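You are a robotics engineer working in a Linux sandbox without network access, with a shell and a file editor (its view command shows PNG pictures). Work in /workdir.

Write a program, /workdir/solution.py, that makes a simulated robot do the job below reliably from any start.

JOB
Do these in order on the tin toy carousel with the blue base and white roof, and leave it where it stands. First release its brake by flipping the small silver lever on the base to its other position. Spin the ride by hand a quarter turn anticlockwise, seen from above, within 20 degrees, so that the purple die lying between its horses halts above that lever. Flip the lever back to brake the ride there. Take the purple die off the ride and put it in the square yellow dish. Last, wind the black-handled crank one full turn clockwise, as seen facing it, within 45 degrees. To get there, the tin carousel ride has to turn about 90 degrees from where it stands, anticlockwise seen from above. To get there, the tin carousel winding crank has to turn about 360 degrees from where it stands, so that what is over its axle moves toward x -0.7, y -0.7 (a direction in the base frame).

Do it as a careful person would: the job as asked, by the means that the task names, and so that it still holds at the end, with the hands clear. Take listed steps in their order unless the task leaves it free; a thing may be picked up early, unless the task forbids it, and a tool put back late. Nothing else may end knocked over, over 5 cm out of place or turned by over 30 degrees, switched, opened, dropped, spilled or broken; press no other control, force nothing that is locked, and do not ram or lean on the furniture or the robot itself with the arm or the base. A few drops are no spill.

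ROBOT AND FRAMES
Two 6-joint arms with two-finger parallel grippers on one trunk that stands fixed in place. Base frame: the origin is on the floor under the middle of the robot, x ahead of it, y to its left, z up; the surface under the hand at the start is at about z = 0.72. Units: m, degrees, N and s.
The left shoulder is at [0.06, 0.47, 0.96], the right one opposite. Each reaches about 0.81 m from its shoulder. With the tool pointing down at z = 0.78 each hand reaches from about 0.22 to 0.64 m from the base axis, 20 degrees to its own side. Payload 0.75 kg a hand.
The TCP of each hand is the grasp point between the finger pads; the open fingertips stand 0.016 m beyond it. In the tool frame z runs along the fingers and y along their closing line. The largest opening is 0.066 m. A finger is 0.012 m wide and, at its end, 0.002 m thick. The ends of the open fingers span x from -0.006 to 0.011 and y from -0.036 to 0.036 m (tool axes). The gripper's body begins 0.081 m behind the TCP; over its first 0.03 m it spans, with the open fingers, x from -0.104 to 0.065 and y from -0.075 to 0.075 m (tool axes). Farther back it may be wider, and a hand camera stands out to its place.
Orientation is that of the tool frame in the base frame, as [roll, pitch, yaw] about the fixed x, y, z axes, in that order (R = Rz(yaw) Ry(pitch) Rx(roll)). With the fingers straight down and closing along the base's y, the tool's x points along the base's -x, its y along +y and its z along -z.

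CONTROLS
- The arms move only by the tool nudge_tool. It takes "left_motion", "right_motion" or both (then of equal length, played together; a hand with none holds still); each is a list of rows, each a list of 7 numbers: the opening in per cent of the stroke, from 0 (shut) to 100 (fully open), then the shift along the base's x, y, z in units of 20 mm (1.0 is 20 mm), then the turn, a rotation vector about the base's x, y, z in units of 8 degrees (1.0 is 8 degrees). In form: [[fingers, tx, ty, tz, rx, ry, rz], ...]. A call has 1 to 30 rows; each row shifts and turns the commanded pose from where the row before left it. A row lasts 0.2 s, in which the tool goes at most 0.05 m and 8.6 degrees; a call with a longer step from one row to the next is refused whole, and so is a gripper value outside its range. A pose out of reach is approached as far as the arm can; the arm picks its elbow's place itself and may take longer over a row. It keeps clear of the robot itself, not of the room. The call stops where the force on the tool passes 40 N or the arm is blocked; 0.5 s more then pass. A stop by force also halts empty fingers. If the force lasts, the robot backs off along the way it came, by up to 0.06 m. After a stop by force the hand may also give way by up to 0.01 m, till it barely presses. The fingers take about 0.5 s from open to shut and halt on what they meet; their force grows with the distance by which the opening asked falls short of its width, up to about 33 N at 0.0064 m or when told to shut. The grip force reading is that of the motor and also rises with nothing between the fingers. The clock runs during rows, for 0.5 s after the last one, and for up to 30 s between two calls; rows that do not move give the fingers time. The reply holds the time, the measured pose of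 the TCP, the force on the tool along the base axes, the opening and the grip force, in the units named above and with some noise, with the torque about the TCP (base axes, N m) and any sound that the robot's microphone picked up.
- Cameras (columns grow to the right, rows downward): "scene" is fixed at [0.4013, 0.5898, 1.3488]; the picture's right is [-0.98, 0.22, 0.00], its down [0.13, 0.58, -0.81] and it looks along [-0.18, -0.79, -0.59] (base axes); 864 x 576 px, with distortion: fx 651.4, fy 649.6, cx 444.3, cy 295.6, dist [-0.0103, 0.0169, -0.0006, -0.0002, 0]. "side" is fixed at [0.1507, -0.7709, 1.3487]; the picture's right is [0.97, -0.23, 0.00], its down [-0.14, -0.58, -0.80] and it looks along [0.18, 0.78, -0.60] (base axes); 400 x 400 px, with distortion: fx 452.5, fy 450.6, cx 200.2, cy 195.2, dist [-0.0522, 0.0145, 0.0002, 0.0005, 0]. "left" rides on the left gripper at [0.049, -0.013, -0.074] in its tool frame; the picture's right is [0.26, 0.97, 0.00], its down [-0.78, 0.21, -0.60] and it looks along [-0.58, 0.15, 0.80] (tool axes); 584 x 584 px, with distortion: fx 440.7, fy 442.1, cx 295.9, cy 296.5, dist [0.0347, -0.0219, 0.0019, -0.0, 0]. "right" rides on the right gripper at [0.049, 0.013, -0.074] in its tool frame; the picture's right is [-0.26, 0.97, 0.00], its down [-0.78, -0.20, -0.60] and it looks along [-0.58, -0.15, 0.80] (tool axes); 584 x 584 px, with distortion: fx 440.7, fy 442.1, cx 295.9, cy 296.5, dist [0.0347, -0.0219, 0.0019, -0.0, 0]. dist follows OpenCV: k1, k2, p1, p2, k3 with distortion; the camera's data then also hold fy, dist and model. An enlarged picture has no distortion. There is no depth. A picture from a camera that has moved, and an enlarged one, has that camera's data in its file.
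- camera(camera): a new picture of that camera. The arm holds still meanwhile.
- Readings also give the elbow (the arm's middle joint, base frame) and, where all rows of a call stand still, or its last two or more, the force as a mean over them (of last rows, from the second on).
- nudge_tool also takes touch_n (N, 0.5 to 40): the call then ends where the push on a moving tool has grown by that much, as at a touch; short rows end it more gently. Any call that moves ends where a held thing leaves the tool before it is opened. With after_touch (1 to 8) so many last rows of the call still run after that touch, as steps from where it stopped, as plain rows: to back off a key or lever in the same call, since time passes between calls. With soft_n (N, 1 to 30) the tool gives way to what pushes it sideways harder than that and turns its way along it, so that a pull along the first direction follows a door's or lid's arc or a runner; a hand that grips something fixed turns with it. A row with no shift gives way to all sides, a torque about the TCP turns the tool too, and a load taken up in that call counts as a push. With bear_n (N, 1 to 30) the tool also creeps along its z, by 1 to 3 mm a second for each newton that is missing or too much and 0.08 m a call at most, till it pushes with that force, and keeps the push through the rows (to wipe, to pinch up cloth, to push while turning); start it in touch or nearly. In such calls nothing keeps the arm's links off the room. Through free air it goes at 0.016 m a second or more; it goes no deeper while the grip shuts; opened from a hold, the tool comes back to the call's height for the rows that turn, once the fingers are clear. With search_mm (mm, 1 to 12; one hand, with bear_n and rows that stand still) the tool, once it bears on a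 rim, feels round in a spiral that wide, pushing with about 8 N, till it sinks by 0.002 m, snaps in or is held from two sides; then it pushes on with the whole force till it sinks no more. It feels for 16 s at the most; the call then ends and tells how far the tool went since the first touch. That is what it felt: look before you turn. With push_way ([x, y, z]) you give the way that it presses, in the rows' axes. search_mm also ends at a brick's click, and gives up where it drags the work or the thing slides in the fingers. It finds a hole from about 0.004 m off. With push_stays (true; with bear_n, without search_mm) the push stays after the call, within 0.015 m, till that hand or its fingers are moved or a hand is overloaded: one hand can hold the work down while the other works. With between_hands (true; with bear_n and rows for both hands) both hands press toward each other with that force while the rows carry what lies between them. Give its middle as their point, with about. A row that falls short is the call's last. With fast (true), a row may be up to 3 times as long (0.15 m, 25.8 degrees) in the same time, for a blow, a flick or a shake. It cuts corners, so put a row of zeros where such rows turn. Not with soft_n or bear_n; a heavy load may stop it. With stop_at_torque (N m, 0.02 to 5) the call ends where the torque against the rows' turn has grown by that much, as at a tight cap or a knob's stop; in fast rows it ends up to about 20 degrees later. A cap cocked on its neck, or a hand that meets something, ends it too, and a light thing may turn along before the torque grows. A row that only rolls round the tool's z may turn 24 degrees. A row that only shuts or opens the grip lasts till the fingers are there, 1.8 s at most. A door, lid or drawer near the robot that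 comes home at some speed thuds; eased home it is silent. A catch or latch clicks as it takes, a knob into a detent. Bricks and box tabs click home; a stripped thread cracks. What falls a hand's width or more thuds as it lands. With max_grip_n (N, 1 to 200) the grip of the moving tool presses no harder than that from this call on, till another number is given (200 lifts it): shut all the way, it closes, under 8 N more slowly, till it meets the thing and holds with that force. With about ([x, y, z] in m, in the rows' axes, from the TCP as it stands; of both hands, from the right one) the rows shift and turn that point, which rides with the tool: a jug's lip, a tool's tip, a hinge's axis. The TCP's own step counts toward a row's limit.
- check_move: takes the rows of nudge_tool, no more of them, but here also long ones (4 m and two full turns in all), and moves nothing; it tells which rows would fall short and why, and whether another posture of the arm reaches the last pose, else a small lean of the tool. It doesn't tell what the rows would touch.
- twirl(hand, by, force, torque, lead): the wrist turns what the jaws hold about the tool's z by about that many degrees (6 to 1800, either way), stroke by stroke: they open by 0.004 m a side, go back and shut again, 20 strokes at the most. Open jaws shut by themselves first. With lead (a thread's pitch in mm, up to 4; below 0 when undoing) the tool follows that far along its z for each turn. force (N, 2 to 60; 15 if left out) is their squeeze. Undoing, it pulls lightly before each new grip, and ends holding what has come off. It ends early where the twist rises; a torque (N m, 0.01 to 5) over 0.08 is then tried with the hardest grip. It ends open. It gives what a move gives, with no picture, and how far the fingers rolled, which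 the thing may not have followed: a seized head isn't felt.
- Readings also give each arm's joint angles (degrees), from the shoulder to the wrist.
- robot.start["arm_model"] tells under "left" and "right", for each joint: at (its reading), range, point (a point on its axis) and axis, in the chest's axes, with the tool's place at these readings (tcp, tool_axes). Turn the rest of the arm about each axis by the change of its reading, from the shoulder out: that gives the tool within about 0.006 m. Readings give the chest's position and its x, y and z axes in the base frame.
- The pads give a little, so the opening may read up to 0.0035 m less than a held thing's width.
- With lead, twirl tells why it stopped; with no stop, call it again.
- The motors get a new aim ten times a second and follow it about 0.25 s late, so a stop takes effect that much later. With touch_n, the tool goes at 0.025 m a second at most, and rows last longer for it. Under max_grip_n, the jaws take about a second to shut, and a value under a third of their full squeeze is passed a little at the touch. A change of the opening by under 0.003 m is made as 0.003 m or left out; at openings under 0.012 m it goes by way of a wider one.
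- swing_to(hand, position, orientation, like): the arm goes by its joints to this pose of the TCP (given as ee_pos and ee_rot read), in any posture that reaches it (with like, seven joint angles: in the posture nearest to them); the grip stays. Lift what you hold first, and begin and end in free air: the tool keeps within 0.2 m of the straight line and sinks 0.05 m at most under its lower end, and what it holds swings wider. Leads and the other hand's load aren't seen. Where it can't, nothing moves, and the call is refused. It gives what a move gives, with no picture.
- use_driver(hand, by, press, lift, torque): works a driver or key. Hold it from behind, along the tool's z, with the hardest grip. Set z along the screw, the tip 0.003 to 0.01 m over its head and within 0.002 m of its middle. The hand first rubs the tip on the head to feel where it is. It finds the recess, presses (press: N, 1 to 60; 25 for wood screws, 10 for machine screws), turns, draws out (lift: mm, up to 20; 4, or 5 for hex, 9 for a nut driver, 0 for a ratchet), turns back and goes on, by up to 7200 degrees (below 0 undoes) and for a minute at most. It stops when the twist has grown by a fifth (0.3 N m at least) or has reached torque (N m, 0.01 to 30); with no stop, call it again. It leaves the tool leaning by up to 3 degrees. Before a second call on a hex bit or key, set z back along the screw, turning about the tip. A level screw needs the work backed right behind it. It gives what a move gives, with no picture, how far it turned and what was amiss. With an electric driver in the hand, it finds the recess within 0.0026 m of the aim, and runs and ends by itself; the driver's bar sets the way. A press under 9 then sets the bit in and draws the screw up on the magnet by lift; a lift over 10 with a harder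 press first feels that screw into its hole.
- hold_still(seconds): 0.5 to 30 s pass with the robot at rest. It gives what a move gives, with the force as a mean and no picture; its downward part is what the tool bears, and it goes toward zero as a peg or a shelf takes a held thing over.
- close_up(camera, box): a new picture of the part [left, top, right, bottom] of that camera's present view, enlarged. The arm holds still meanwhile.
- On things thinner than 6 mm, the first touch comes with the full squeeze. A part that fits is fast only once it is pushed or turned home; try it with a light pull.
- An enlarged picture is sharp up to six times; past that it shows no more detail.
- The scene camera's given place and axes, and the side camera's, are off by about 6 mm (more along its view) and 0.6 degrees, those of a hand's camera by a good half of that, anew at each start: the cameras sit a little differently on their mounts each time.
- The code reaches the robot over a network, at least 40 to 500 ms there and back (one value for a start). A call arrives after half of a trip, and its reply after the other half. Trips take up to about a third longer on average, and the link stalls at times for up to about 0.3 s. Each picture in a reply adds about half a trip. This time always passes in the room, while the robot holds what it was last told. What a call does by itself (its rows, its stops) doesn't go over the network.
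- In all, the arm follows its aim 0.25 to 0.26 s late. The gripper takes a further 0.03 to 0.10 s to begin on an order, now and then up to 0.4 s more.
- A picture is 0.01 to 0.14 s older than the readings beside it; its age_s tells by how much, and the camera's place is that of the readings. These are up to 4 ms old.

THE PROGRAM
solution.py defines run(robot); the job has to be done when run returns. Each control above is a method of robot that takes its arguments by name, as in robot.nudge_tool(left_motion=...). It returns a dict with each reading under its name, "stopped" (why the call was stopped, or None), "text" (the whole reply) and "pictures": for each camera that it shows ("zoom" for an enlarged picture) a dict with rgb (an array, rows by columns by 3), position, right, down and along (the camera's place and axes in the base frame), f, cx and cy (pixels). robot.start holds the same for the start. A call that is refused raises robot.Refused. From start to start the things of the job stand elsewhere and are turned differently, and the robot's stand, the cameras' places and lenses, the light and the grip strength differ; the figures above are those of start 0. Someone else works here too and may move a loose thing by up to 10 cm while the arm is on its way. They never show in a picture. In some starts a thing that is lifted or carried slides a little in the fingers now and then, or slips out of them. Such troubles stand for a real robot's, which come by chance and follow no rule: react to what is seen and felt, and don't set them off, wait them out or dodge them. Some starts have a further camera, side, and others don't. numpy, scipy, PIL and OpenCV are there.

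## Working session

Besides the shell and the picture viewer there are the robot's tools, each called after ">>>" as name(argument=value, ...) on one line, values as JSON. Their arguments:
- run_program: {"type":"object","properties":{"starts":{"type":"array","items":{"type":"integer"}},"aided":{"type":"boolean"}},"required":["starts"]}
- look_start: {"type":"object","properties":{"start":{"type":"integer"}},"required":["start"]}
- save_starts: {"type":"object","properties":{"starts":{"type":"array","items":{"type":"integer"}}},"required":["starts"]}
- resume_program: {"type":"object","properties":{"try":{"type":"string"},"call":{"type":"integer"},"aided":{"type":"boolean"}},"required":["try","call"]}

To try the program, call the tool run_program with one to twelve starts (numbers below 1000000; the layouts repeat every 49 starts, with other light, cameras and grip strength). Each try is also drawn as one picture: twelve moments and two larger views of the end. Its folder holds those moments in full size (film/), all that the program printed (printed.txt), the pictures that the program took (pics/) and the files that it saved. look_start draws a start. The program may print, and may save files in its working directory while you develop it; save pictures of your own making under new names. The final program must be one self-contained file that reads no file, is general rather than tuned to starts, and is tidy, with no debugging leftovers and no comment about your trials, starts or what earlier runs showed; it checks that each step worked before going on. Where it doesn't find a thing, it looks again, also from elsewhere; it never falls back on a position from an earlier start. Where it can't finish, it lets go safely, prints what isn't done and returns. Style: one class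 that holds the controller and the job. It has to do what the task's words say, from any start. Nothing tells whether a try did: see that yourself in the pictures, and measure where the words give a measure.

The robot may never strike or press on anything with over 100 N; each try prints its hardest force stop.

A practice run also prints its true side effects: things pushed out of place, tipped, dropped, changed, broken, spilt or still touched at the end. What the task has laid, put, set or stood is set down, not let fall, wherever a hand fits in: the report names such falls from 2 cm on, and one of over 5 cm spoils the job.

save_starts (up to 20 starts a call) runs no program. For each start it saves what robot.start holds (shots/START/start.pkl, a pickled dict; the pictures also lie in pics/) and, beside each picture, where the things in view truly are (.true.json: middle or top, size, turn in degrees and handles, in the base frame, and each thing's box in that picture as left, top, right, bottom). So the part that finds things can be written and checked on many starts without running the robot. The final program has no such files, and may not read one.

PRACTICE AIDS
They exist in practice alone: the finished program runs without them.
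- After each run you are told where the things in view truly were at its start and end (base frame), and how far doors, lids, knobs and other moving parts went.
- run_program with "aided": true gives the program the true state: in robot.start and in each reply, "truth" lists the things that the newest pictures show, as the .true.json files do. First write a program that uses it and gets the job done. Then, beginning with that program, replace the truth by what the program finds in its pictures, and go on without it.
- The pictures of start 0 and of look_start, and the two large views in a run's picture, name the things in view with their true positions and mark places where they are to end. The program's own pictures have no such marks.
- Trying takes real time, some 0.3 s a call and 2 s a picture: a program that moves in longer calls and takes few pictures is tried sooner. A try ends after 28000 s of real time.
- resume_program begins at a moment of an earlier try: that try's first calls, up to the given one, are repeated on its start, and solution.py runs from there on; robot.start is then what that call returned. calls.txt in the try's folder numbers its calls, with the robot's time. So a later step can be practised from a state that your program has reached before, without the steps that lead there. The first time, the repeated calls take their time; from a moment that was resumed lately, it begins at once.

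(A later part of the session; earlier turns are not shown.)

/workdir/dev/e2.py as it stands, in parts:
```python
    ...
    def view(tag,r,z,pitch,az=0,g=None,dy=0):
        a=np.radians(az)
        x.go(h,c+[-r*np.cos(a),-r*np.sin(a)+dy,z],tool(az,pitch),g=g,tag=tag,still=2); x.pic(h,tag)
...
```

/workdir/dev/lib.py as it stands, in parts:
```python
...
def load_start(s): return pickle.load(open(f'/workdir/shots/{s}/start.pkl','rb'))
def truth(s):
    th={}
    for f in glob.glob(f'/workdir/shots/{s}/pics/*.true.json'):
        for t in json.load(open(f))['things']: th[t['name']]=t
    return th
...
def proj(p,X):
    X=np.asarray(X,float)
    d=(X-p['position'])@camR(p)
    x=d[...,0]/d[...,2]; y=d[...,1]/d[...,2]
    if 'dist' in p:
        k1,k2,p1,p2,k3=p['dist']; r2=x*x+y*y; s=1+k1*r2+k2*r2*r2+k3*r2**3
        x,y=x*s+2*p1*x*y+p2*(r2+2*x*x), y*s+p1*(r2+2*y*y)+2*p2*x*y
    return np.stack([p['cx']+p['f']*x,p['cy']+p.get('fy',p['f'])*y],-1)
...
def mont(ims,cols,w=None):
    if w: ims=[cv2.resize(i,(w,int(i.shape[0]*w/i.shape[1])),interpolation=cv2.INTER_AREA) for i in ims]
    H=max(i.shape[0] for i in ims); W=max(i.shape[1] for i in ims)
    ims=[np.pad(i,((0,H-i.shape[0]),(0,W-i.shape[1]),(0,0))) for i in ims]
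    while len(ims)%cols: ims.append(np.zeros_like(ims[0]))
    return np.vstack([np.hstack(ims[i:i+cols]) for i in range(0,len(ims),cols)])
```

>>> run_program(starts=[18,4], aided=true)

```text
start 18: the program ran to its end; ended at 40 s after 27 calls; force stops 0; side effects: none; picture: runs/005_start18/film.png
truly, at the start (base frame, m): tin carousel brake lever middle [0.38, -0.049, 0.763], turned to -0.0 degrees (shut 0.0, open 50.0); tin carousel ride middle [0.52, -0.05, 0.95], turned to -0.0 degrees (shut 0.0, open 360.0); game die middle [0.519, 0.026, 0.843], turned -7.0 degrees; finished badge dish middle [0.441, -0.417, 0.732], turned 67.0 degrees; tin carousel winding crank middle [0.404, 0.066, 0.744], turned to 0.0 degrees (shut 0.0, open 360.0); tin carousel middle [0.52, -0.05, 0.773], turned -135.0 degrees
truly, at the end (base frame, m): tin carousel brake lever middle [0.38, -0.049, 0.763], turned to -0.0 degrees (shut 0.0, open 50.0); tin carousel ride middle [0.52, -0.05, 0.95], turned to -0.0 degrees (shut 0.0, open 360.0); game die middle [0.519, 0.026, 0.843], turned -7.0 degrees; finished badge dish middle [0.441, -0.417, 0.732], turned 67.0 degrees; tin carousel winding crank middle [0.404, 0.066, 0.744], turned to 0.0 degrees (shut 0.0, open 360.0); tin carousel middle [0.52, -0.05, 0.773], turned -135.0 degrees
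truly, parts that move: tin carousel brake lever turns from 0 (shut) to 50 (open) degrees: -0 at the start, -0 to -0 on the way, -0 at the end; tin carousel ride turns from 0 (shut) to 360 (open) degrees: -0 at the start, -0 to -0 on the way, -0 at the end; tin carousel winding crank turns from 0 (shut) to 360 (open) degrees: 0 at the start, 0 to 0 on the way, 0 at the end
 [-1.9 -0.   0.7] F [-1.2, -2.5, -4.8] w 0.0659 0.0 q [58.5, 6.8, 0.0, 70.4, -1.1, 105.0, 147.6]  
wrong way
         r t11.0 p [ 0.2623 -0.1456  1.1147] err mm [ 2.3  4.4 -5.3] deg [-0.8  0.4 -0.4] F [7.4, 12.2, 6.8] w 0.0659 0.1 q [58.1, 6.8, 0.0, 71.0, -0.1, 103.8, 58.6]  
         r t14.1 p [ 0.2605 -0.1482  1.1154] err mm [ 0.5  1.8 -4.6] deg [-0.9  1.9 -0.4] F [-4.8, -4.0, -9.9] w 0.0659 0.0 q [57.5, 6.8, 0.0, 70.9, 1.0, 104.8, -31.8]  
         r t17.4 p [ 0.2609 -0.1504  1.1223] err mm [ 0.9 -0.4  2.3] deg [-2.   1.3 -0.5] F [0.5, -1.6, -0.5] w 0.0659 0.1 q [57.8, 6.8, 0.0, 69.5, 0.0, 106.1, -121.7]  
         r t20.0 p [ 0.2787 -0.0499  1.0865] err mm [-1.3  0.1  6.5] deg [-0.7  1.3 -0.8] F [1.8, 0.6, 4.5] w 0.0659 0.0 q [83.5, 14.0, 0.0, 84.9, -59.6, 81.0, -85.9]  
over     r t21.7 p [ 0.2698 -0.0508  1.0352] err mm [-0.2 -0.8  5.2] deg [-0.4  1.3 -1.3] F [0.9, 2.6, 4.7] w 0.0659 0.0 q [88.1, 20.7, 0.0, 98.3, -80.4, 84.1, -62.0]  
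over2    r t23.7 p [ 0.2769 -0.0497  0.9568] err mm [-3.1  0.3  6.8] deg [-0.4  1.  -1.1] F [-1.3, 2.9, 5.6] w 0.0659 0.0 q [87.2, 29.4, 0.0, 101.8, -82.8, 81.6, -50.0]  
over3    r t25.8 p [ 0.2932 -0.1327  0.9186] err mm [-1.3 -0.6 -1.4] deg [-2.2  0.7 -1.1] F [0.6, 12.5, -10.2] w 0.0659 0.1 q [79.5, 14.6, 0.0, 135.8, -107.4, 61.7, -31.4]  
die      r t27.9 p [ 0.347  -0.0511  0.901 ] err mm [-3.  -1.1  1. ] deg [-0.9  1.4 -0.6] F [-3.5, -15.3, 4.0] w 0.0659 0.2 q [76.5, 33.3, 0.0, 99.7, -82.0, 66.7, -52.1]  
die2     r t29.7 p [ 0.3679 -0.0525  0.8769] err mm [-2.1 -2.5  1.9] deg [-1.1  1.2 -0.9] F [-4.0, -9.5, 4.8] w 0.033 0.0 q [73.9, 37.2, 0.0, 98.3, -84.7, 64.9, -49.7]  
lev1     r t31.8 p [ 0.3319 -0.0556  0.8461] err mm [  1.9  -5.6 -13.9] deg [-2.6  1.  -1. ] F [5.8, 17.4, -10.9] w 0.0659 0.0 q [75.4, 35.0, 0.0, 99.0, -68.9, 58.3, -59.2]  
lev2     r t33.0 p [ 0.3321 -0.0565  0.8454] err mm [ 2.1 -6.5 35.4] deg [-2.6 -3.8 -1.1] F [4.7, 9.1, -6.6] w 0.0659 0.0 q [75.3, 35.0, 0.0, 99.0, -68.5, 58.1, -59.3]  
lev3     r t34.7 p [ 0.3363 -0.0589  0.8283] err mm [-3.7 -8.9 28.3] deg [-3.6 -2.9 -0.4] F [-1.0, -0.9, -9.7] w 0.033 0.0 q [71.6, 34.6, 0.0, 96.8, -56.6, 52.6, -71.5]  
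lev4     r t37.0 p [ 0.3209 -0.0511  0.934 ] err mm [ 0.9 -1.1 34. ] deg [-2.7 -2.9 -1. ] F [4.6, 15.4, -6.0] w 0.0659 0.1 q [79.0, 27.3, 0.0, 98.4, -71.8, 68.1, -63.0]  
back     r t39.2 p [ 0.2819 -0.0505  1.0298] err mm [ 1.9 -0.5 29.8] deg [-3.3 -3.5 -0.9] F [1.6, -0.2, -8.7] w 0.0659 0.1 q [84.2, 18.1, 0.0, 92.9, -66.0, 78.1, -75.9]

start 4: the program ran to its end; ended at 37 s after 27 calls; force stops 0; side effects: none; picture: runs/005_start4/film.png
truly, at the start (base frame, m): tin carousel brake lever middle [0.43, 0.001, 0.763], turned to -0.0 degrees (shut 0.0, open 50.0); tin carousel ride middle [0.57, 0.0, 0.95], turned to 0.0 degrees (shut 0.0, open 360.0); game die middle [0.579, 0.054, 0.843], turned -62.0 degrees; finished badge dish middle [0.445, -0.399, 0.732], turned 77.0 degrees; tin carousel winding crank middle [0.454, 0.116, 0.744], turned to -0.0 degrees (shut 0.0, open 360.0); tin carousel middle [0.57, 0.0, 0.773], turned -135.0 degrees
truly, at the end (base frame, m): tin carousel brake lever middle [0.43, 0.001, 0.763], turned to -0.0 degrees (shut 0.0, open 50.0); tin carousel ride middle [0.57, 0.0, 0.95], turned to 0.0 degrees (shut 0.0, open 360.0); game die middle [0.579, 0.054, 0.843], turned -62.0 degrees; finished badge dish middle [0.445, -0.399, 0.732], turned 77.0 degrees; tin carousel winding crank middle [0.454, 0.116, 0.744], turned to -0.0 degrees (shut 0.0, open 360.0); tin carousel middle [0.57, 0.0, 0.773], turned -135.0 degrees
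truly, parts that move: tin carousel brake lever turns from 0 (shut) to 50 (open) degrees: -0 at the start, -0 to -0 on the way, -0 at the end; tin carousel ride turns from 0 (shut) to 360 (open) degrees: 0 at the start, 0 to 0 on the way, 0 at the end; tin carousel winding crank turns from 0 (shut) to 360 (open) degrees: -0 at the start, -0 to -0 on the way, -0 at the end
.3] deg [-2.   0.1  0.2] F [-1.4, -4.4, -6.8] w 0.066 0.0 q [58.3, 6.8, 0.0, 70.6, -0.8, 105.1, 147.7]  
wrong way
         r t10.8 p [ 0.2615 -0.1456  1.1144] err mm [ 1.5  4.4 -5.6] deg [-1.   0.3 -0.2] F [4.7, 8.5, 3.2] w 0.066 0.1 q [58.1, 6.8, 0.0, 71.0, 0.1, 103.9, 58.2]  
         r t13.9 p [ 0.2605 -0.1481  1.115 ] err mm [ 0.5  1.9 -5. ] deg [-0.9  1.9 -0.4] F [1.1, 3.2, -1.7] w 0.066 0.0 q [57.4, 6.8, 0.0, 71.0, 1.4, 104.7, -32.0]  
         r t17.1 p [ 0.2618 -0.1491  1.1194] err mm [ 1.8  0.9 -0.6] deg [-1.8  1.3 -0.3] F [-0.4, -2.2, -3.0] w 0.066 0.0 q [57.8, 6.8, 0.0, 70.1, 0.1, 105.4, -121.9]  
         r t19.5 p [ 0.3283 -0.0038  1.0787] err mm [-1.7 -3.8 -1.3] deg [-1.5  1.9 -0.9] F [-3.3, -13.9, -1.9] w 0.066 0.1 q [78.2, 25.4, 0.0, 68.7, -58.3, 79.3, -93.7]  
over     r t21.1 p [ 0.3219 -0.0011  1.0333] err mm [ 1.9 -1.1  3.3] deg [-0.5  1.5 -0.9] F [0.4, 1.6, 5.1] w 0.066 0.2 q [82.0, 29.8, 0.0, 83.3, -82.1, 79.2, -68.9]  
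over2    r t22.9 p [ 0.3294 -0.0004  0.9533] err mm [-0.6 -0.4  3.3] deg [-0.5  1.2 -1.1] F [-1.2, 3.3, 4.3] w 0.066 0.0 q [81.2, 37.7, 0.0, 86.5, -84.9, 77.4, -57.7]  
over3    r t24.7 p [ 0.3423 -0.0848  0.9112] err mm [-2.2 -2.7 -8.8] deg [-2.5  1.4 -1.1] F [1.8, 12.3, -8.8] w 0.066 0.0 q [72.7, 22.1, 0.0, 122.8, -110.1, 55.9, -36.5]  
die      r t26.7 p [ 0.3967 -0.0035  0.8995] err mm [-3.3 -3.5 -0.5] deg [-1.   1.3 -0.7] F [-5.3, -16.0, 3.7] w 0.066 0.0 q [72.2, 42.4, 0.0, 82.1, -80.7, 64.8, -61.9]  
die2     r t28.3 p [ 0.4176 -0.0046  0.8746] err mm [-2.4 -4.6 -0.4] deg [-1.2  1.3 -0.9] F [-6.1, -15.1, 5.3] w 0.033 0.1 q [70.0, 46.3, 0.0, 79.9, -82.5, 62.9, -60.4]  
lev1     r t30.0 p [ 0.379  -0.007   0.8413] err mm [ -1.   -7.  -18.7] deg [-3.   1.4 -1.1] F [5.9, 18.4, -8.8] w 0.066 0.0 q [71.5, 44.6, 0.0, 80.6, -65.0, 59.1, -70.7]  
lev2     r t31.6 p [ 0.3765 -0.0038  0.8111] err mm [-3.5 -3.8  1.1] deg [-1.6  1.2 -0.6] F [-6.2, -15.6, 4.7] w 0.066 0.0 q [70.6, 46.8, 0.0, 79.9, -61.3, 55.1, -71.3]  
lev3     r t33.2 p [ 0.3866 -0.0041  0.8013] err mm [-3.4 -4.1  1.3] deg [-1.5  1.  -0.8] F [-6.8, -15.5, 4.7] w 0.033 0.0 q [66.9, 47.3, 0.0, 75.6, -48.0, 52.6, -84.1]  
lev4     r t35.2 p [ 0.3694 -0.0039  0.8815] err mm [ -0.6  -3.9 -18.5] deg [-2.9  2.1 -1. ] F [6.2, 16.0, -6.8] w 0.066 0.0 q [73.5, 40.8, 0.0, 81.5, -67.5, 63.1, -70.6]  
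back     r t37.2 p [ 0.3305 -0.0015  0.9808] err mm [  0.5  -1.5 -19.2] deg [-3.4  1.8 -1. ] F [1.2, 0.4, -7.6] w 0.066 0.0 q [78.1, 31.0, 0.0, 78.7, -61.9, 72.5, -81.3]
```

```bash
cd /workdir/dev; cat > vlog.py <<'E'
from lib import *
import sys
log=pickle.load(open(f'/workdir/runs/{sys.argv[1]}/log.pkl','rb'))
sel=[int(a) for a in sys.argv[4:]] or range(len(log))
ims=[]
for i in sel:
    e=log[i]; im=e['pic']['rgb'][:,:,::-1].copy()
    cv2.putText(im,f"{i} {e['tag']}",(5,25),0,0.9,(0,255,255),2); ims.append(im)
cv2.imwrite('o.png',mont(ims,int(sys.argv[2]),int(sys.argv[3])))
E
python3 vlog.py 005_start4 5 380
```

```text
(no output)
```

View /workdir/dev/o.png

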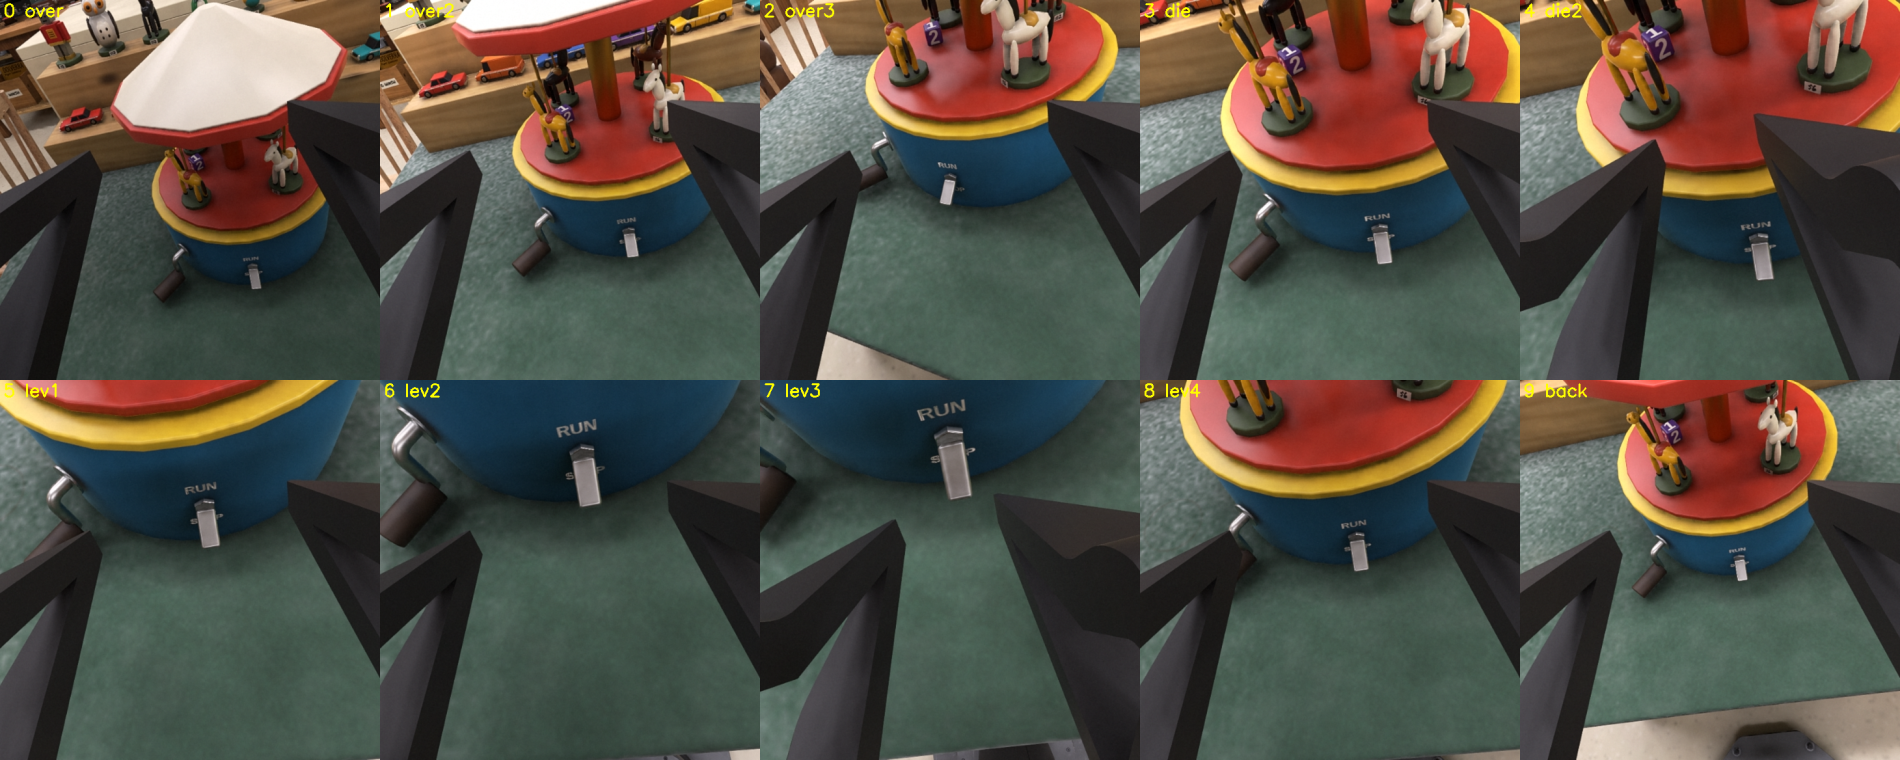

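```bash
cd /workdir/dev; python3 -c "
from lib import *
log=pickle.load(open('/workdir/runs/005_start4/log.pkl','rb'))
ims=[cv2.resize(log[i]['pic']['rgb'][:,:,::-1],None,fx=1.65,fy=1.65,interpolation=cv2.INTER_CUBIC) for i in (3,5)]
cv2.imwrite('o.png',np.hstack(ims))
"
```

```text
(no output)
```

View /workdir/dev/o.png

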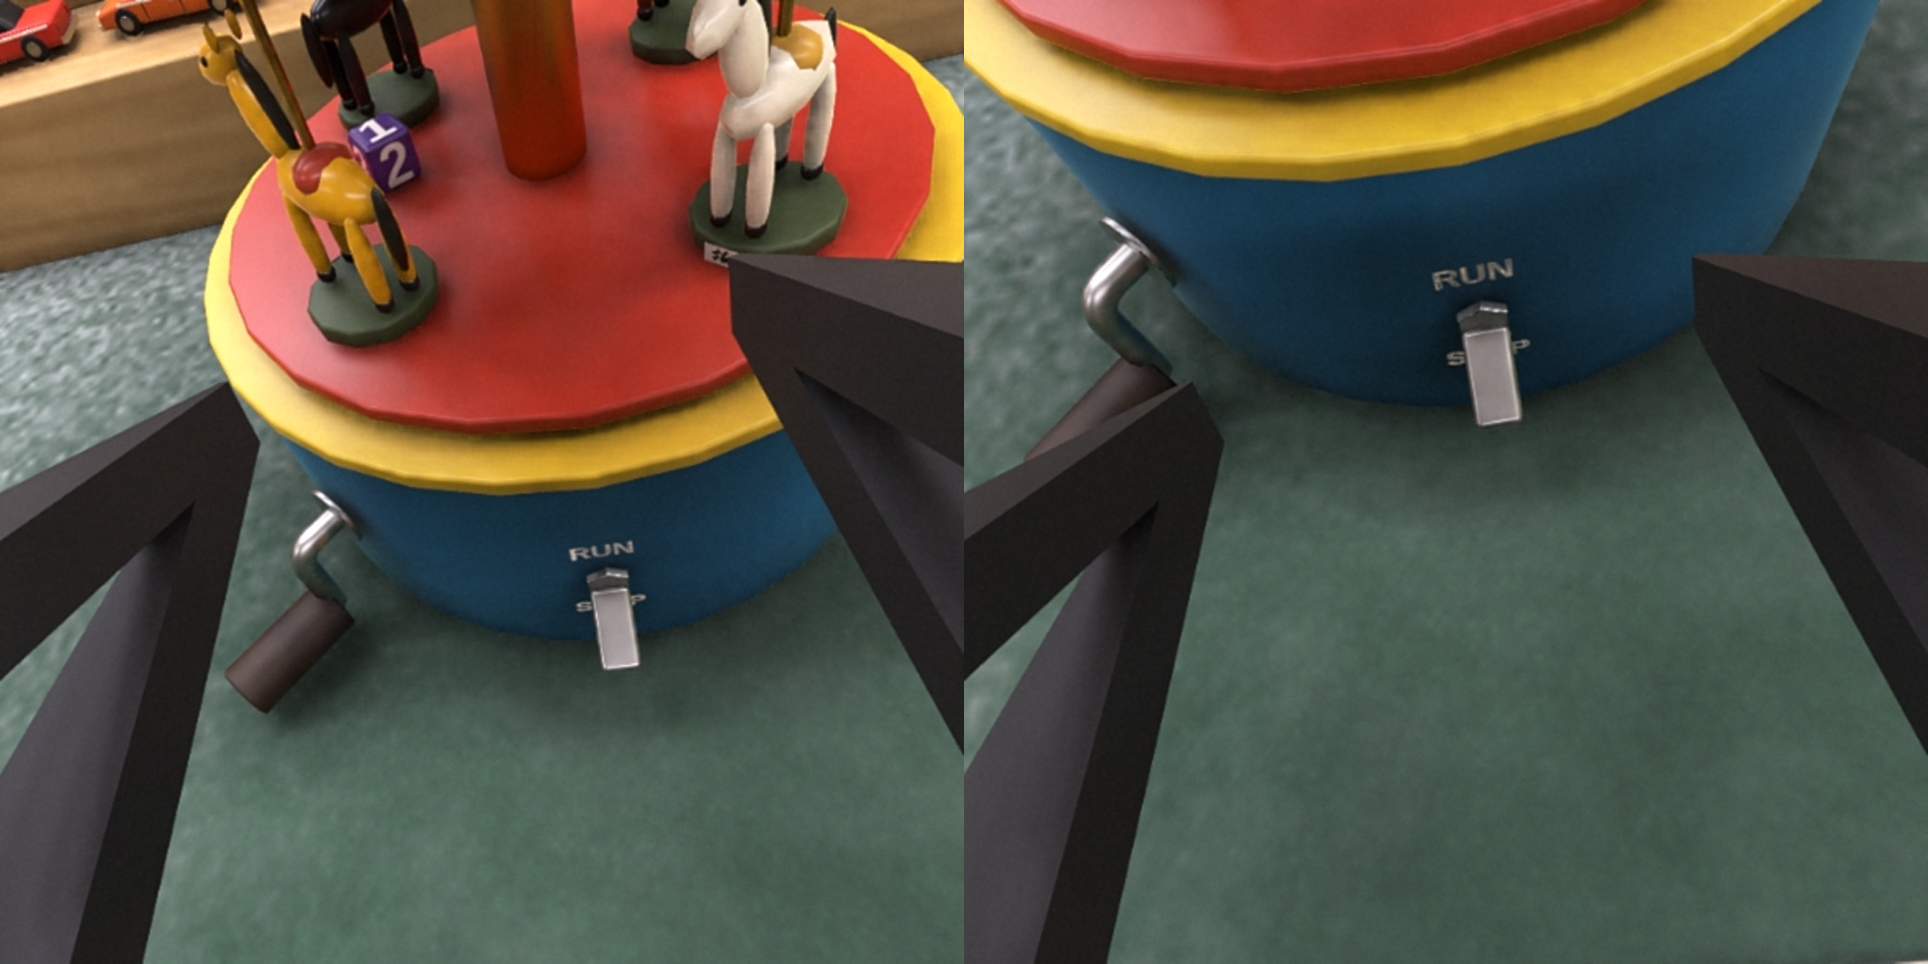

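```bash
cd /workdir/dev; cat > vis0.py <<'E'
import cv2, numpy as np
from scipy.optimize import least_squares
from scipy.spatial import ConvexHull
from scipy.spatial.transform import Rotation as Rot

def ring(r,z,n,phase=0.):
    a=np.radians(phase)+np.arange(n)*2*np.pi/n
    return np.c_[r*np.cos(a),r*np.sin(a),np.full(n,z)]
def prism(r,z0,z1,n,phase=0.,r1=None):
    return np.r_[ring(r,z0,n,phase),ring(r if r1 is None else r1,z1,n,phase)]
def view_of(p):
    K=np.array([[p['f'],0,p['cx']],[0,p.get('fy',p['f']),p['cy']],[0,0,1.]])
    rgb=np.ascontiguousarray(p['rgb'])
    if 'dist' in p:
        m=cv2.initUndistortRectifyMap(K,np.array(p['dist'],float),None,K,rgb.shape[1::-1],cv2.CV_32FC1)
        rgb=cv2.remap(rgb,*m,cv2.INTER_LINEAR,borderMode=cv2.BORDER_REPLICATE)
    f=cv2.GaussianBlur(rgb.astype(np.float32),(0,0),0.8)
    r,g,b=cv2.split(f); top=f.max(2)+15; low=f.min(2)
    maps=dict(red=np.clip((r-np.maximum(g,b))/top-0.15,0,.35)/.35,
      yellow=np.clip((np.minimum(r,g)-b)/top-0.15,0,.35)/.35,
      blue=np.clip(np.minimum(b-r,2.5*(b-g))/top-0.1,0,.35)/.35,
      purple=np.clip(np.minimum(1.8*(r-g),b-g)/top-0.05,0,.3)/.3,
      white=np.clip((2*low-top)/120,0,1))
    T=np.eye(4); T[:3,:3]=Rot.from_matrix(np.array([p['right'],p['down'],p['along']]).T).as_matrix(); T[:3,3]=p['position']
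    return dict(K=K,rgb=rgb,maps=maps,pose=T,f=f)
def apply(T,X): return X@T[:3,:3].T+T[:3,3]
def pix(K,X): 
    return X[...,:2]/np.maximum(X[...,2:],1e-4)*[K[0,0],K[1,1]]+K[:2,2]
def sample(m,uv):
    sh=uv.shape[:-1]; uv=uv.reshape(-1,2)
    from scipy.ndimage import map_coordinates
    return map_coordinates(m,[uv[:,1],uv[:,0]],order=1,mode='nearest').reshape(sh)
def hidden(X,hulls):
    """X in the camera frame"""
    out=np.zeros(len(X),bool)
    for h in hulls:
        n,d=h.equations[:,:3],h.equations[:,3]
        s=X@n.T
        with np.errstate(divide='ignore',invalid='ignore'): t=-d/s
        lo=np.where(s<0,t,0).max(1).clip(0); hi=np.where(s>0,t,1).min(1).clip(None,1-0.003/np.linalg.norm(X,axis=1))
        out|=lo<hi
    return out
def outline(V,h,spacing):
    front=h.equations[:,3]>0
    I,J,W=[],[],[]
    for f,k in zip(*np.nonzero(front[:,None]&~front[h.neighbors])):
        i,j=np.delete(h.simplices[f],k)
        n=int(np.clip(round(np.linalg.norm(V[i]-V[j])/max(0.03,np.linalg.norm(V[i]))/spacing),1,30))
        I+=[i]*n; J+=[j]*n; W+=list((np.arange(n)+.5)/n)
    return np.array(I,int),np.array(J,int),np.array(W)[:,None]
def find_edges(view,parts,reach,spacing=0.015,blockers=()):
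    """parts: list of (colour, vertices in camera frame)"""
    K=view['K']; H,Wd=view['rgb'].shape[:2]
    hulls=[ConvexHull(V) for _,V in parts]; bl=[ConvexHull(V) for V in blockers]
    res=[]
    steps=np.arange(-reach-4,reach+4.1,1.)
    for k,(col,V) in enumerate(parts):
        if col is None: continue
        i,j,w=outline(V,hulls[k],spacing)
        X=V[i]*(1-w)+V[j]*w; uv=pix(K,X)
        ok=(X[:,2]>0.02)&(uv>5).all(1)&(uv<[Wd-6,H-6]).all(1)
        ok&=~hidden(X,hulls[:k]+hulls[k+1:]+bl)
        i,j,w,X,uv=i[ok],j[ok],w[ok],X[ok],uv[ok]
        if not len(X): continue
        pn=np.cross(V[i],V[j]); pn*=-np.sign(pn@V.mean(0))[:,None]
        n=pn[:,:2]/np.linalg.norm(pn[:,:2],axis=1,keepdims=True)
        prof=sample(view['maps'][col],uv[:,None]+steps[None,:,None]*n[:,None])
        cs=np.cumsum(np.pad(prof,((0,0),(1,0))),1)
        L=len(steps)
        ins=(cs[:,4:L-4]-cs[:,:L-8])/4; out=(cs[:,9:]-cs[:,5:L-3])/4
        con=ins-out
        b=np.argmax(con*(1-0.3*np.abs(steps[4:-4])/reach),1); r=np.arange(len(b))
        good=(con[r,b]>0.35)
        win=prof[r[:,None],b[:,None]+np.arange(9)]
        hi,lo=win[:,:2].mean(1,keepdims=True),win[:,-2:].mean(1,keepdims=True)
        off=steps[4:-4][b]-4.5+np.clip((win-lo)/np.maximum(hi-lo,1e-3),0,1).sum(1)
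        res.append(dict(k=k,i=i[good],j=j[good],w=w[good],n=n[good],uv=(uv+off[:,None]*n)[good],tot=len(X)))
    return res
def edge_res(view,parts,E):
    out=[]
    for e in E:
        V=parts[e['k']][1]
        out.append(((pix(view['K'],V[e['i']]*(1-e['w'])+V[e['j']]*e['w'])-e['uv'])*e['n']).sum(1))
    return np.concatenate(out) if out else np.zeros(0)
def fit(view,build,x0,sigma,reaches=(30,16,8,5,4),blockers=(),prior=None,spacing=0.015):
    x=np.array(x0,float); prior=x.copy() if prior is None else np.array(prior); sigma=np.array(sigma)
    for reach in reaches:
        E=find_edges(view,build(x),reach,spacing,blockers); s=max(1.,reach/5)
        for _ in range(5):
            r=edge_res(view,build(x),E)
            J=np.array([(edge_res(view,build(x+d),E)-r)/1e-3 for d in np.diag(sigma*1e-3)]).T
            w=1/(1+(r/s)**2)/(s*s*9)
            A=J.T@(J*w[:,None])+np.eye(len(x))
            x=x-sigma*np.linalg.solve(A,J.T@(w*r)+(x-prior)/sigma)
    r=edge_res(view,build(x),E)
    return x,E,r,np.linalg.inv(A)*np.outer(sigma,sigma)
def nudge(x,about):
    T=np.eye(4); R=Rot.from_rotvec(x[3:]).as_matrix(); T[:3,:3]=R; T[:3,3]=x[:3]+about-R@about; return T
def draw_parts(view,parts,E=None,s=1,im=None):
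    if im is None: im=cv2.resize(view['rgb'][:,:,::-1],None,fx=s,fy=s,interpolation=cv2.INTER_CUBIC)
    hulls=[ConvexHull(V) for _,V in parts]
    for k,(col,V) in enumerate(parts):
        i,j,w=outline(V,hulls[k],0.004); X=V[i]*(1-w)+V[j]*w
        X=X[(X[:,2]>0.01)&~hidden(X,hulls[:k]+hulls[k+1:])]
        for u in ((pix(view['K'],X)+.5)*s-.5).round().astype(int):
            if 0<=u[0]<im.shape[1] and 0<=u[1]<im.shape[0]: im[u[1],u[0]]=(0,255,0) if col else (255,255,0)
    for e in E or []:
        for u in (e['uv']+.5)*s-.5: cv2.circle(im,tuple(u.round().astype(int)),1,(255,0,255),-1)
    return im
E
cat > t5.py <<'E'
from lib import *
from vis0 import *
np.set_printoptions(precision=4,suppress=True,linewidth=160)
# dims: Rdrum,Rrim,zrim0,Rdeck,Rroof,zr0,zr1,Rwhite,zapex,Rapex,Rcol
D0=np.array([0.124,0.1277,0.820,0.1145,0.125,0.958,0.972,0.121,1.03,0.01,0.014])
def model(D,c,ride=0):
    P=[('blue',prism(D[0],0.72,D[2],48)),('yellow',prism(D[1],D[2],0.826,48)),('red',prism(D[3],0.828,0.834,48)),
       ('red',prism(D[4],D[5],D[6],12,ride+15)),('white',prism(D[7],D[6],D[8],12,ride+15,D[9])),(None,prism(D[10],0.834,D[5],16))]
    return [(k,V+[c[0],c[1],0]) for k,V in P]
if __name__=='__main__':
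  ims=[]
  for s in (0,1,5,6,18,22):
    st=load_start(s); c=truth(s)['tin carousel ride']['centre']
    v=view_of(st['pictures']['scene'])
    def build(x): 
        T=np.linalg.inv(nudge(x,v['pose'][:3,3])@v['pose']); return [(k,apply(T,V)) for k,V in model(D0,c)]
    x,E,r,C=fit(v,build,np.zeros(6),[0.006]*3+[0.01]*3,(12,8,5),spacing=0.008)
    print(s,x,len(r),np.median(np.abs(r)))
    im=draw_parts(v,build(x),None,2)
    u=(pix(v['K'],build(x)[2][1].mean(0))*2).astype(int)
    ims.append(np.pad(im,((400,400),(400,400),(0,0)))[u[1]+20:u[1]+720,u[0]+80:u[0]+720])
  cv2.imwrite('o.png',mont(ims,3))
E
python3 t5.py
```

```text
0 [ 0.0001 -0.0013 -0.0069  0.0014 -0.0021 -0.001 ] 487 0.6422963482330603
1 [ 0.0041  0.0072  0.0023 -0.0013  0.0021  0.0104] 392 0.443970300673376
5 [-0.0024  0.0071  0.0016  0.0076  0.0084  0.003 ] 459 0.3949998315237389
6 [ 0.0023  0.0036  0.0014  0.0044 -0.0028  0.001 ] 516 0.6529363755560869
18 [-0.0007  0.0005  0.0053  0.0019  0.0016 -0.0016] 435 0.6482727120117331
22 [ 0.0005  0.0022 -0.0004  0.0122 -0.0011  0.0014] 459 0.5339036266627673
```

View /workdir/dev/o.png

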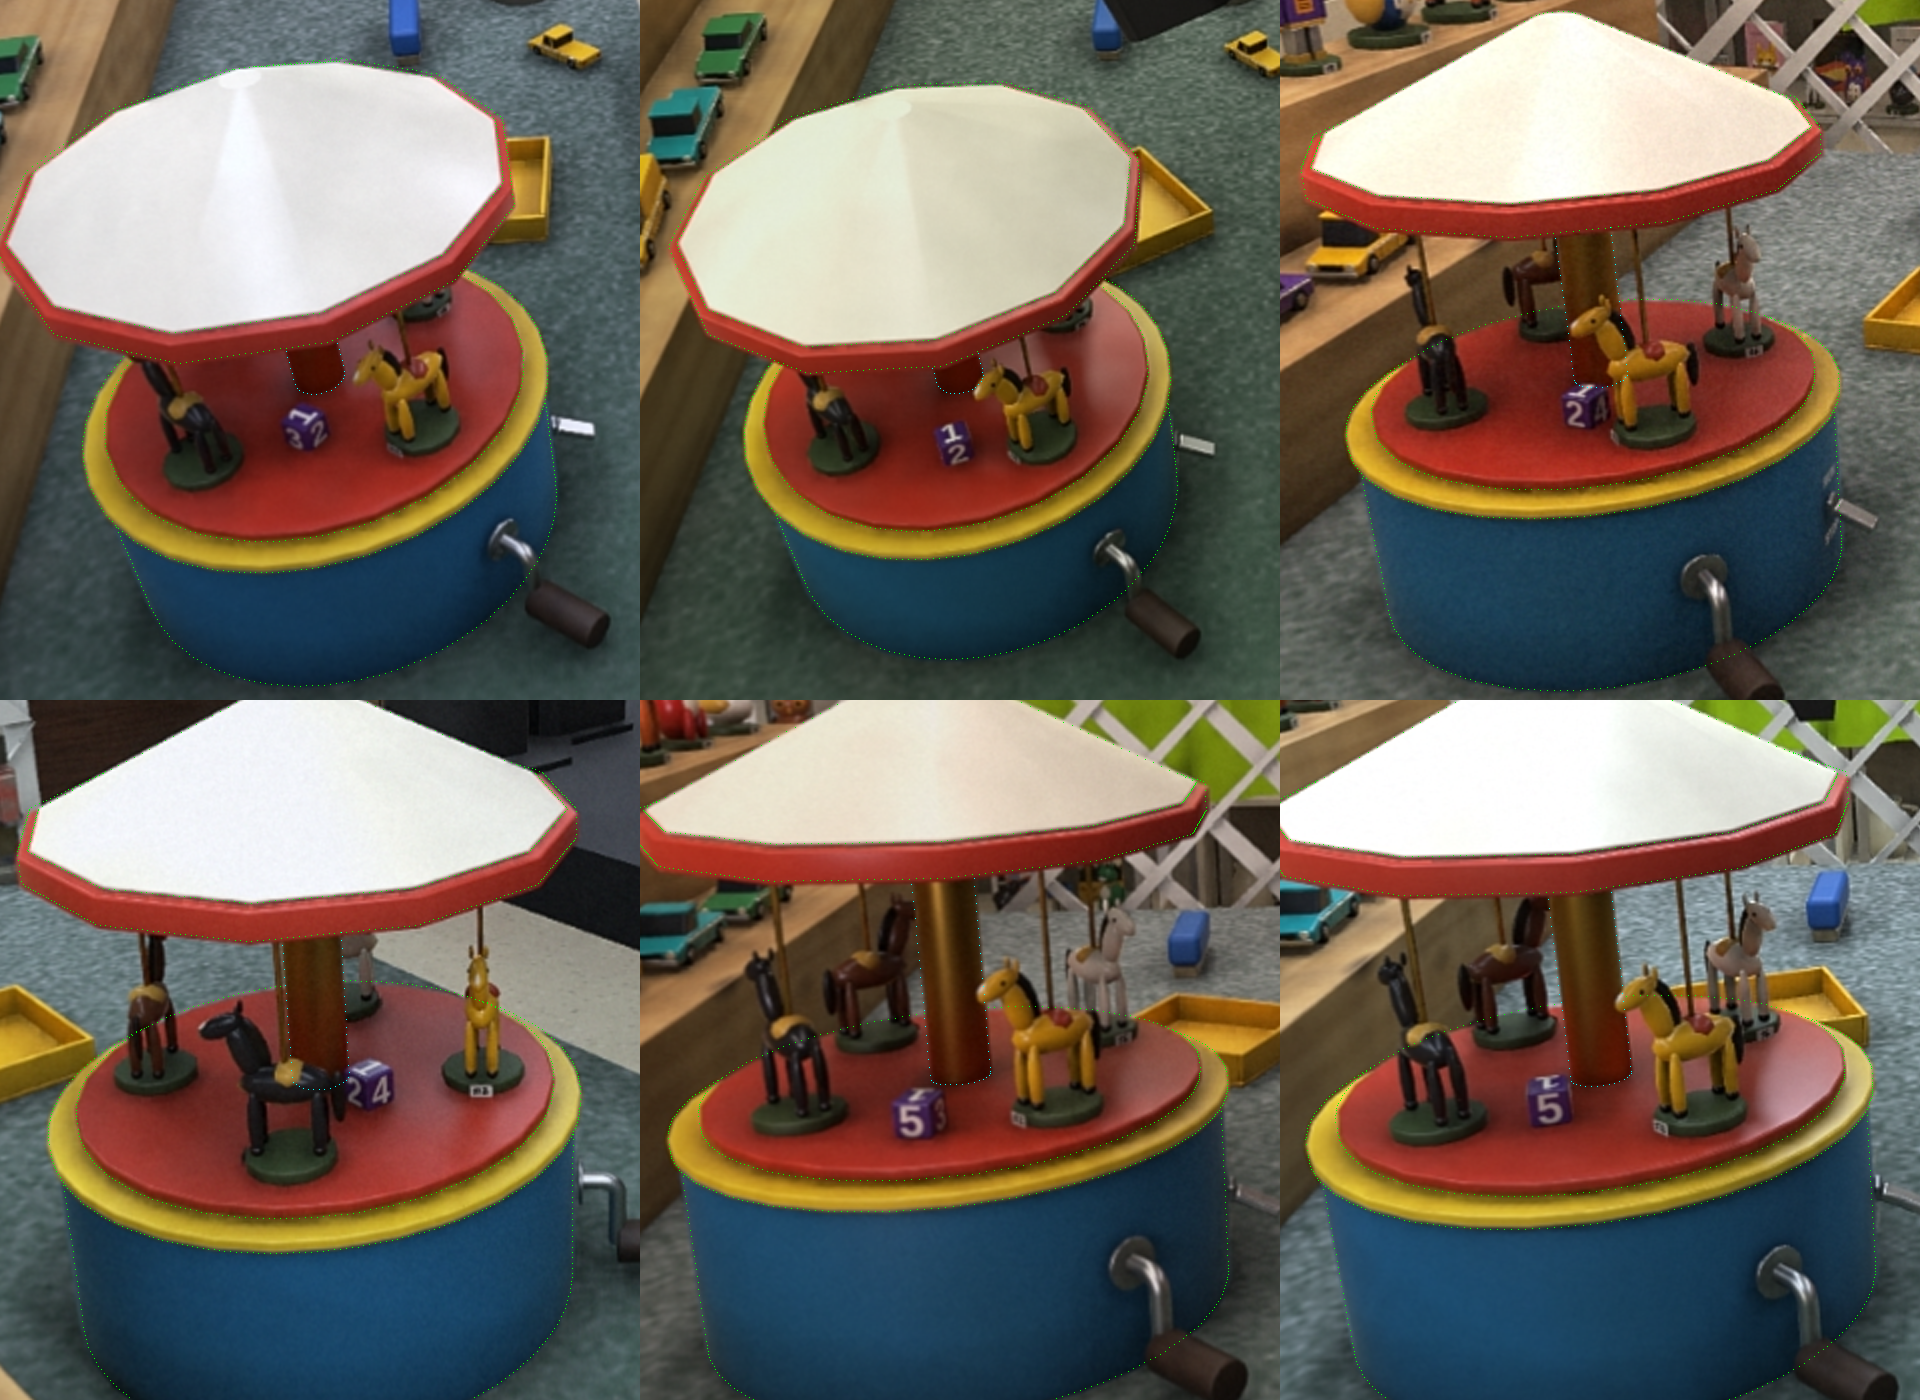

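```bash
cd /workdir/dev; python3 - <<'E'
s=open('vis0.py').read()
s=s.replace("white=np.clip((2*low-top)/120,0,1))","white=np.clip((2*low-top)/120,0,1),\n      dark=np.clip(1.6-np.log(top/35)-2.5*(top-15-low)/top,0,1.5))")
open('vis0.py','w').write(s)
E
cat > t6.py <<'E'
from lib import *
from vis0 import *
np.set_printoptions(precision=4,suppress=True,linewidth=160)
# xtip+, xtip-, thick, xbase+, xbase-, yin base, yout base, yin tip
F0=np.array([0.006,-0.006,0.002,0.03,-0.03,0.006,0.027,0.0])
def fingers(F,w):
    out=[]
    for s in (1,-1):
        P=[(x,s*(w/2+y),0.016) for x in F[:2] for y in (F[7],F[7]+F[2])]+[(x,s*(w/2+y),-0.047) for x in F[3:5] for y in F[5:7]]
        out.append(('dark',np.array(P)))
    return out
def mount(h):
    s=1 if h=='left' else -1
    T=np.eye(4); T[:3,:3]=Rot.from_matrix(np.array([[0.256*s,0.9667,0],[-0.7755,0.2055*s,-0.597],[-0.5775,0.153*s,0.802]]).T).as_matrix()
    T[:3,3]=[0.0488,-0.0127,-0.0734] if h=='left' else [0.0492,0.0133,-0.0735]
    return T
if __name__=='__main__':
  ims=[]
  for s in (0,6,12):
   for h in ('left','right'):
    st=load_start(s); v=view_of(st['pictures'][h]); M=np.linalg.inv(mount(h))
    build=lambda x:[(k,apply(M,V+x)) for k,V in fingers(F0,0.066)]
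    x,E,r,C=fit(v,build,np.zeros(3),[0.003]*3,(25,12,8,5),spacing=0.015)
    print(s,h,x*1000,len(r),np.median(np.abs(r)))
    ims.append(draw_parts(v,build(x),E,1))
  cv2.imwrite('o.png',mont(ims,3))
E
python3 t6.py
```

```text
0 left [ 2.0476  2.9639 -0.0289] 48 1.4356647857762836
0 right [ 6.5706  1.8418 -3.8032] 68 1.161232593313005
6 left [ 3.797  -1.3676 -2.1189] 65 1.0435052496758235
6 right [ 3.8055  0.4755 -4.2845] 68 1.2171999308176957
12 left [ 0.1979  0.5543 -1.9712] 45 2.573778903711163
12 right [ 1.6435  3.9662 -3.8899] 68 1.544967699771421
```

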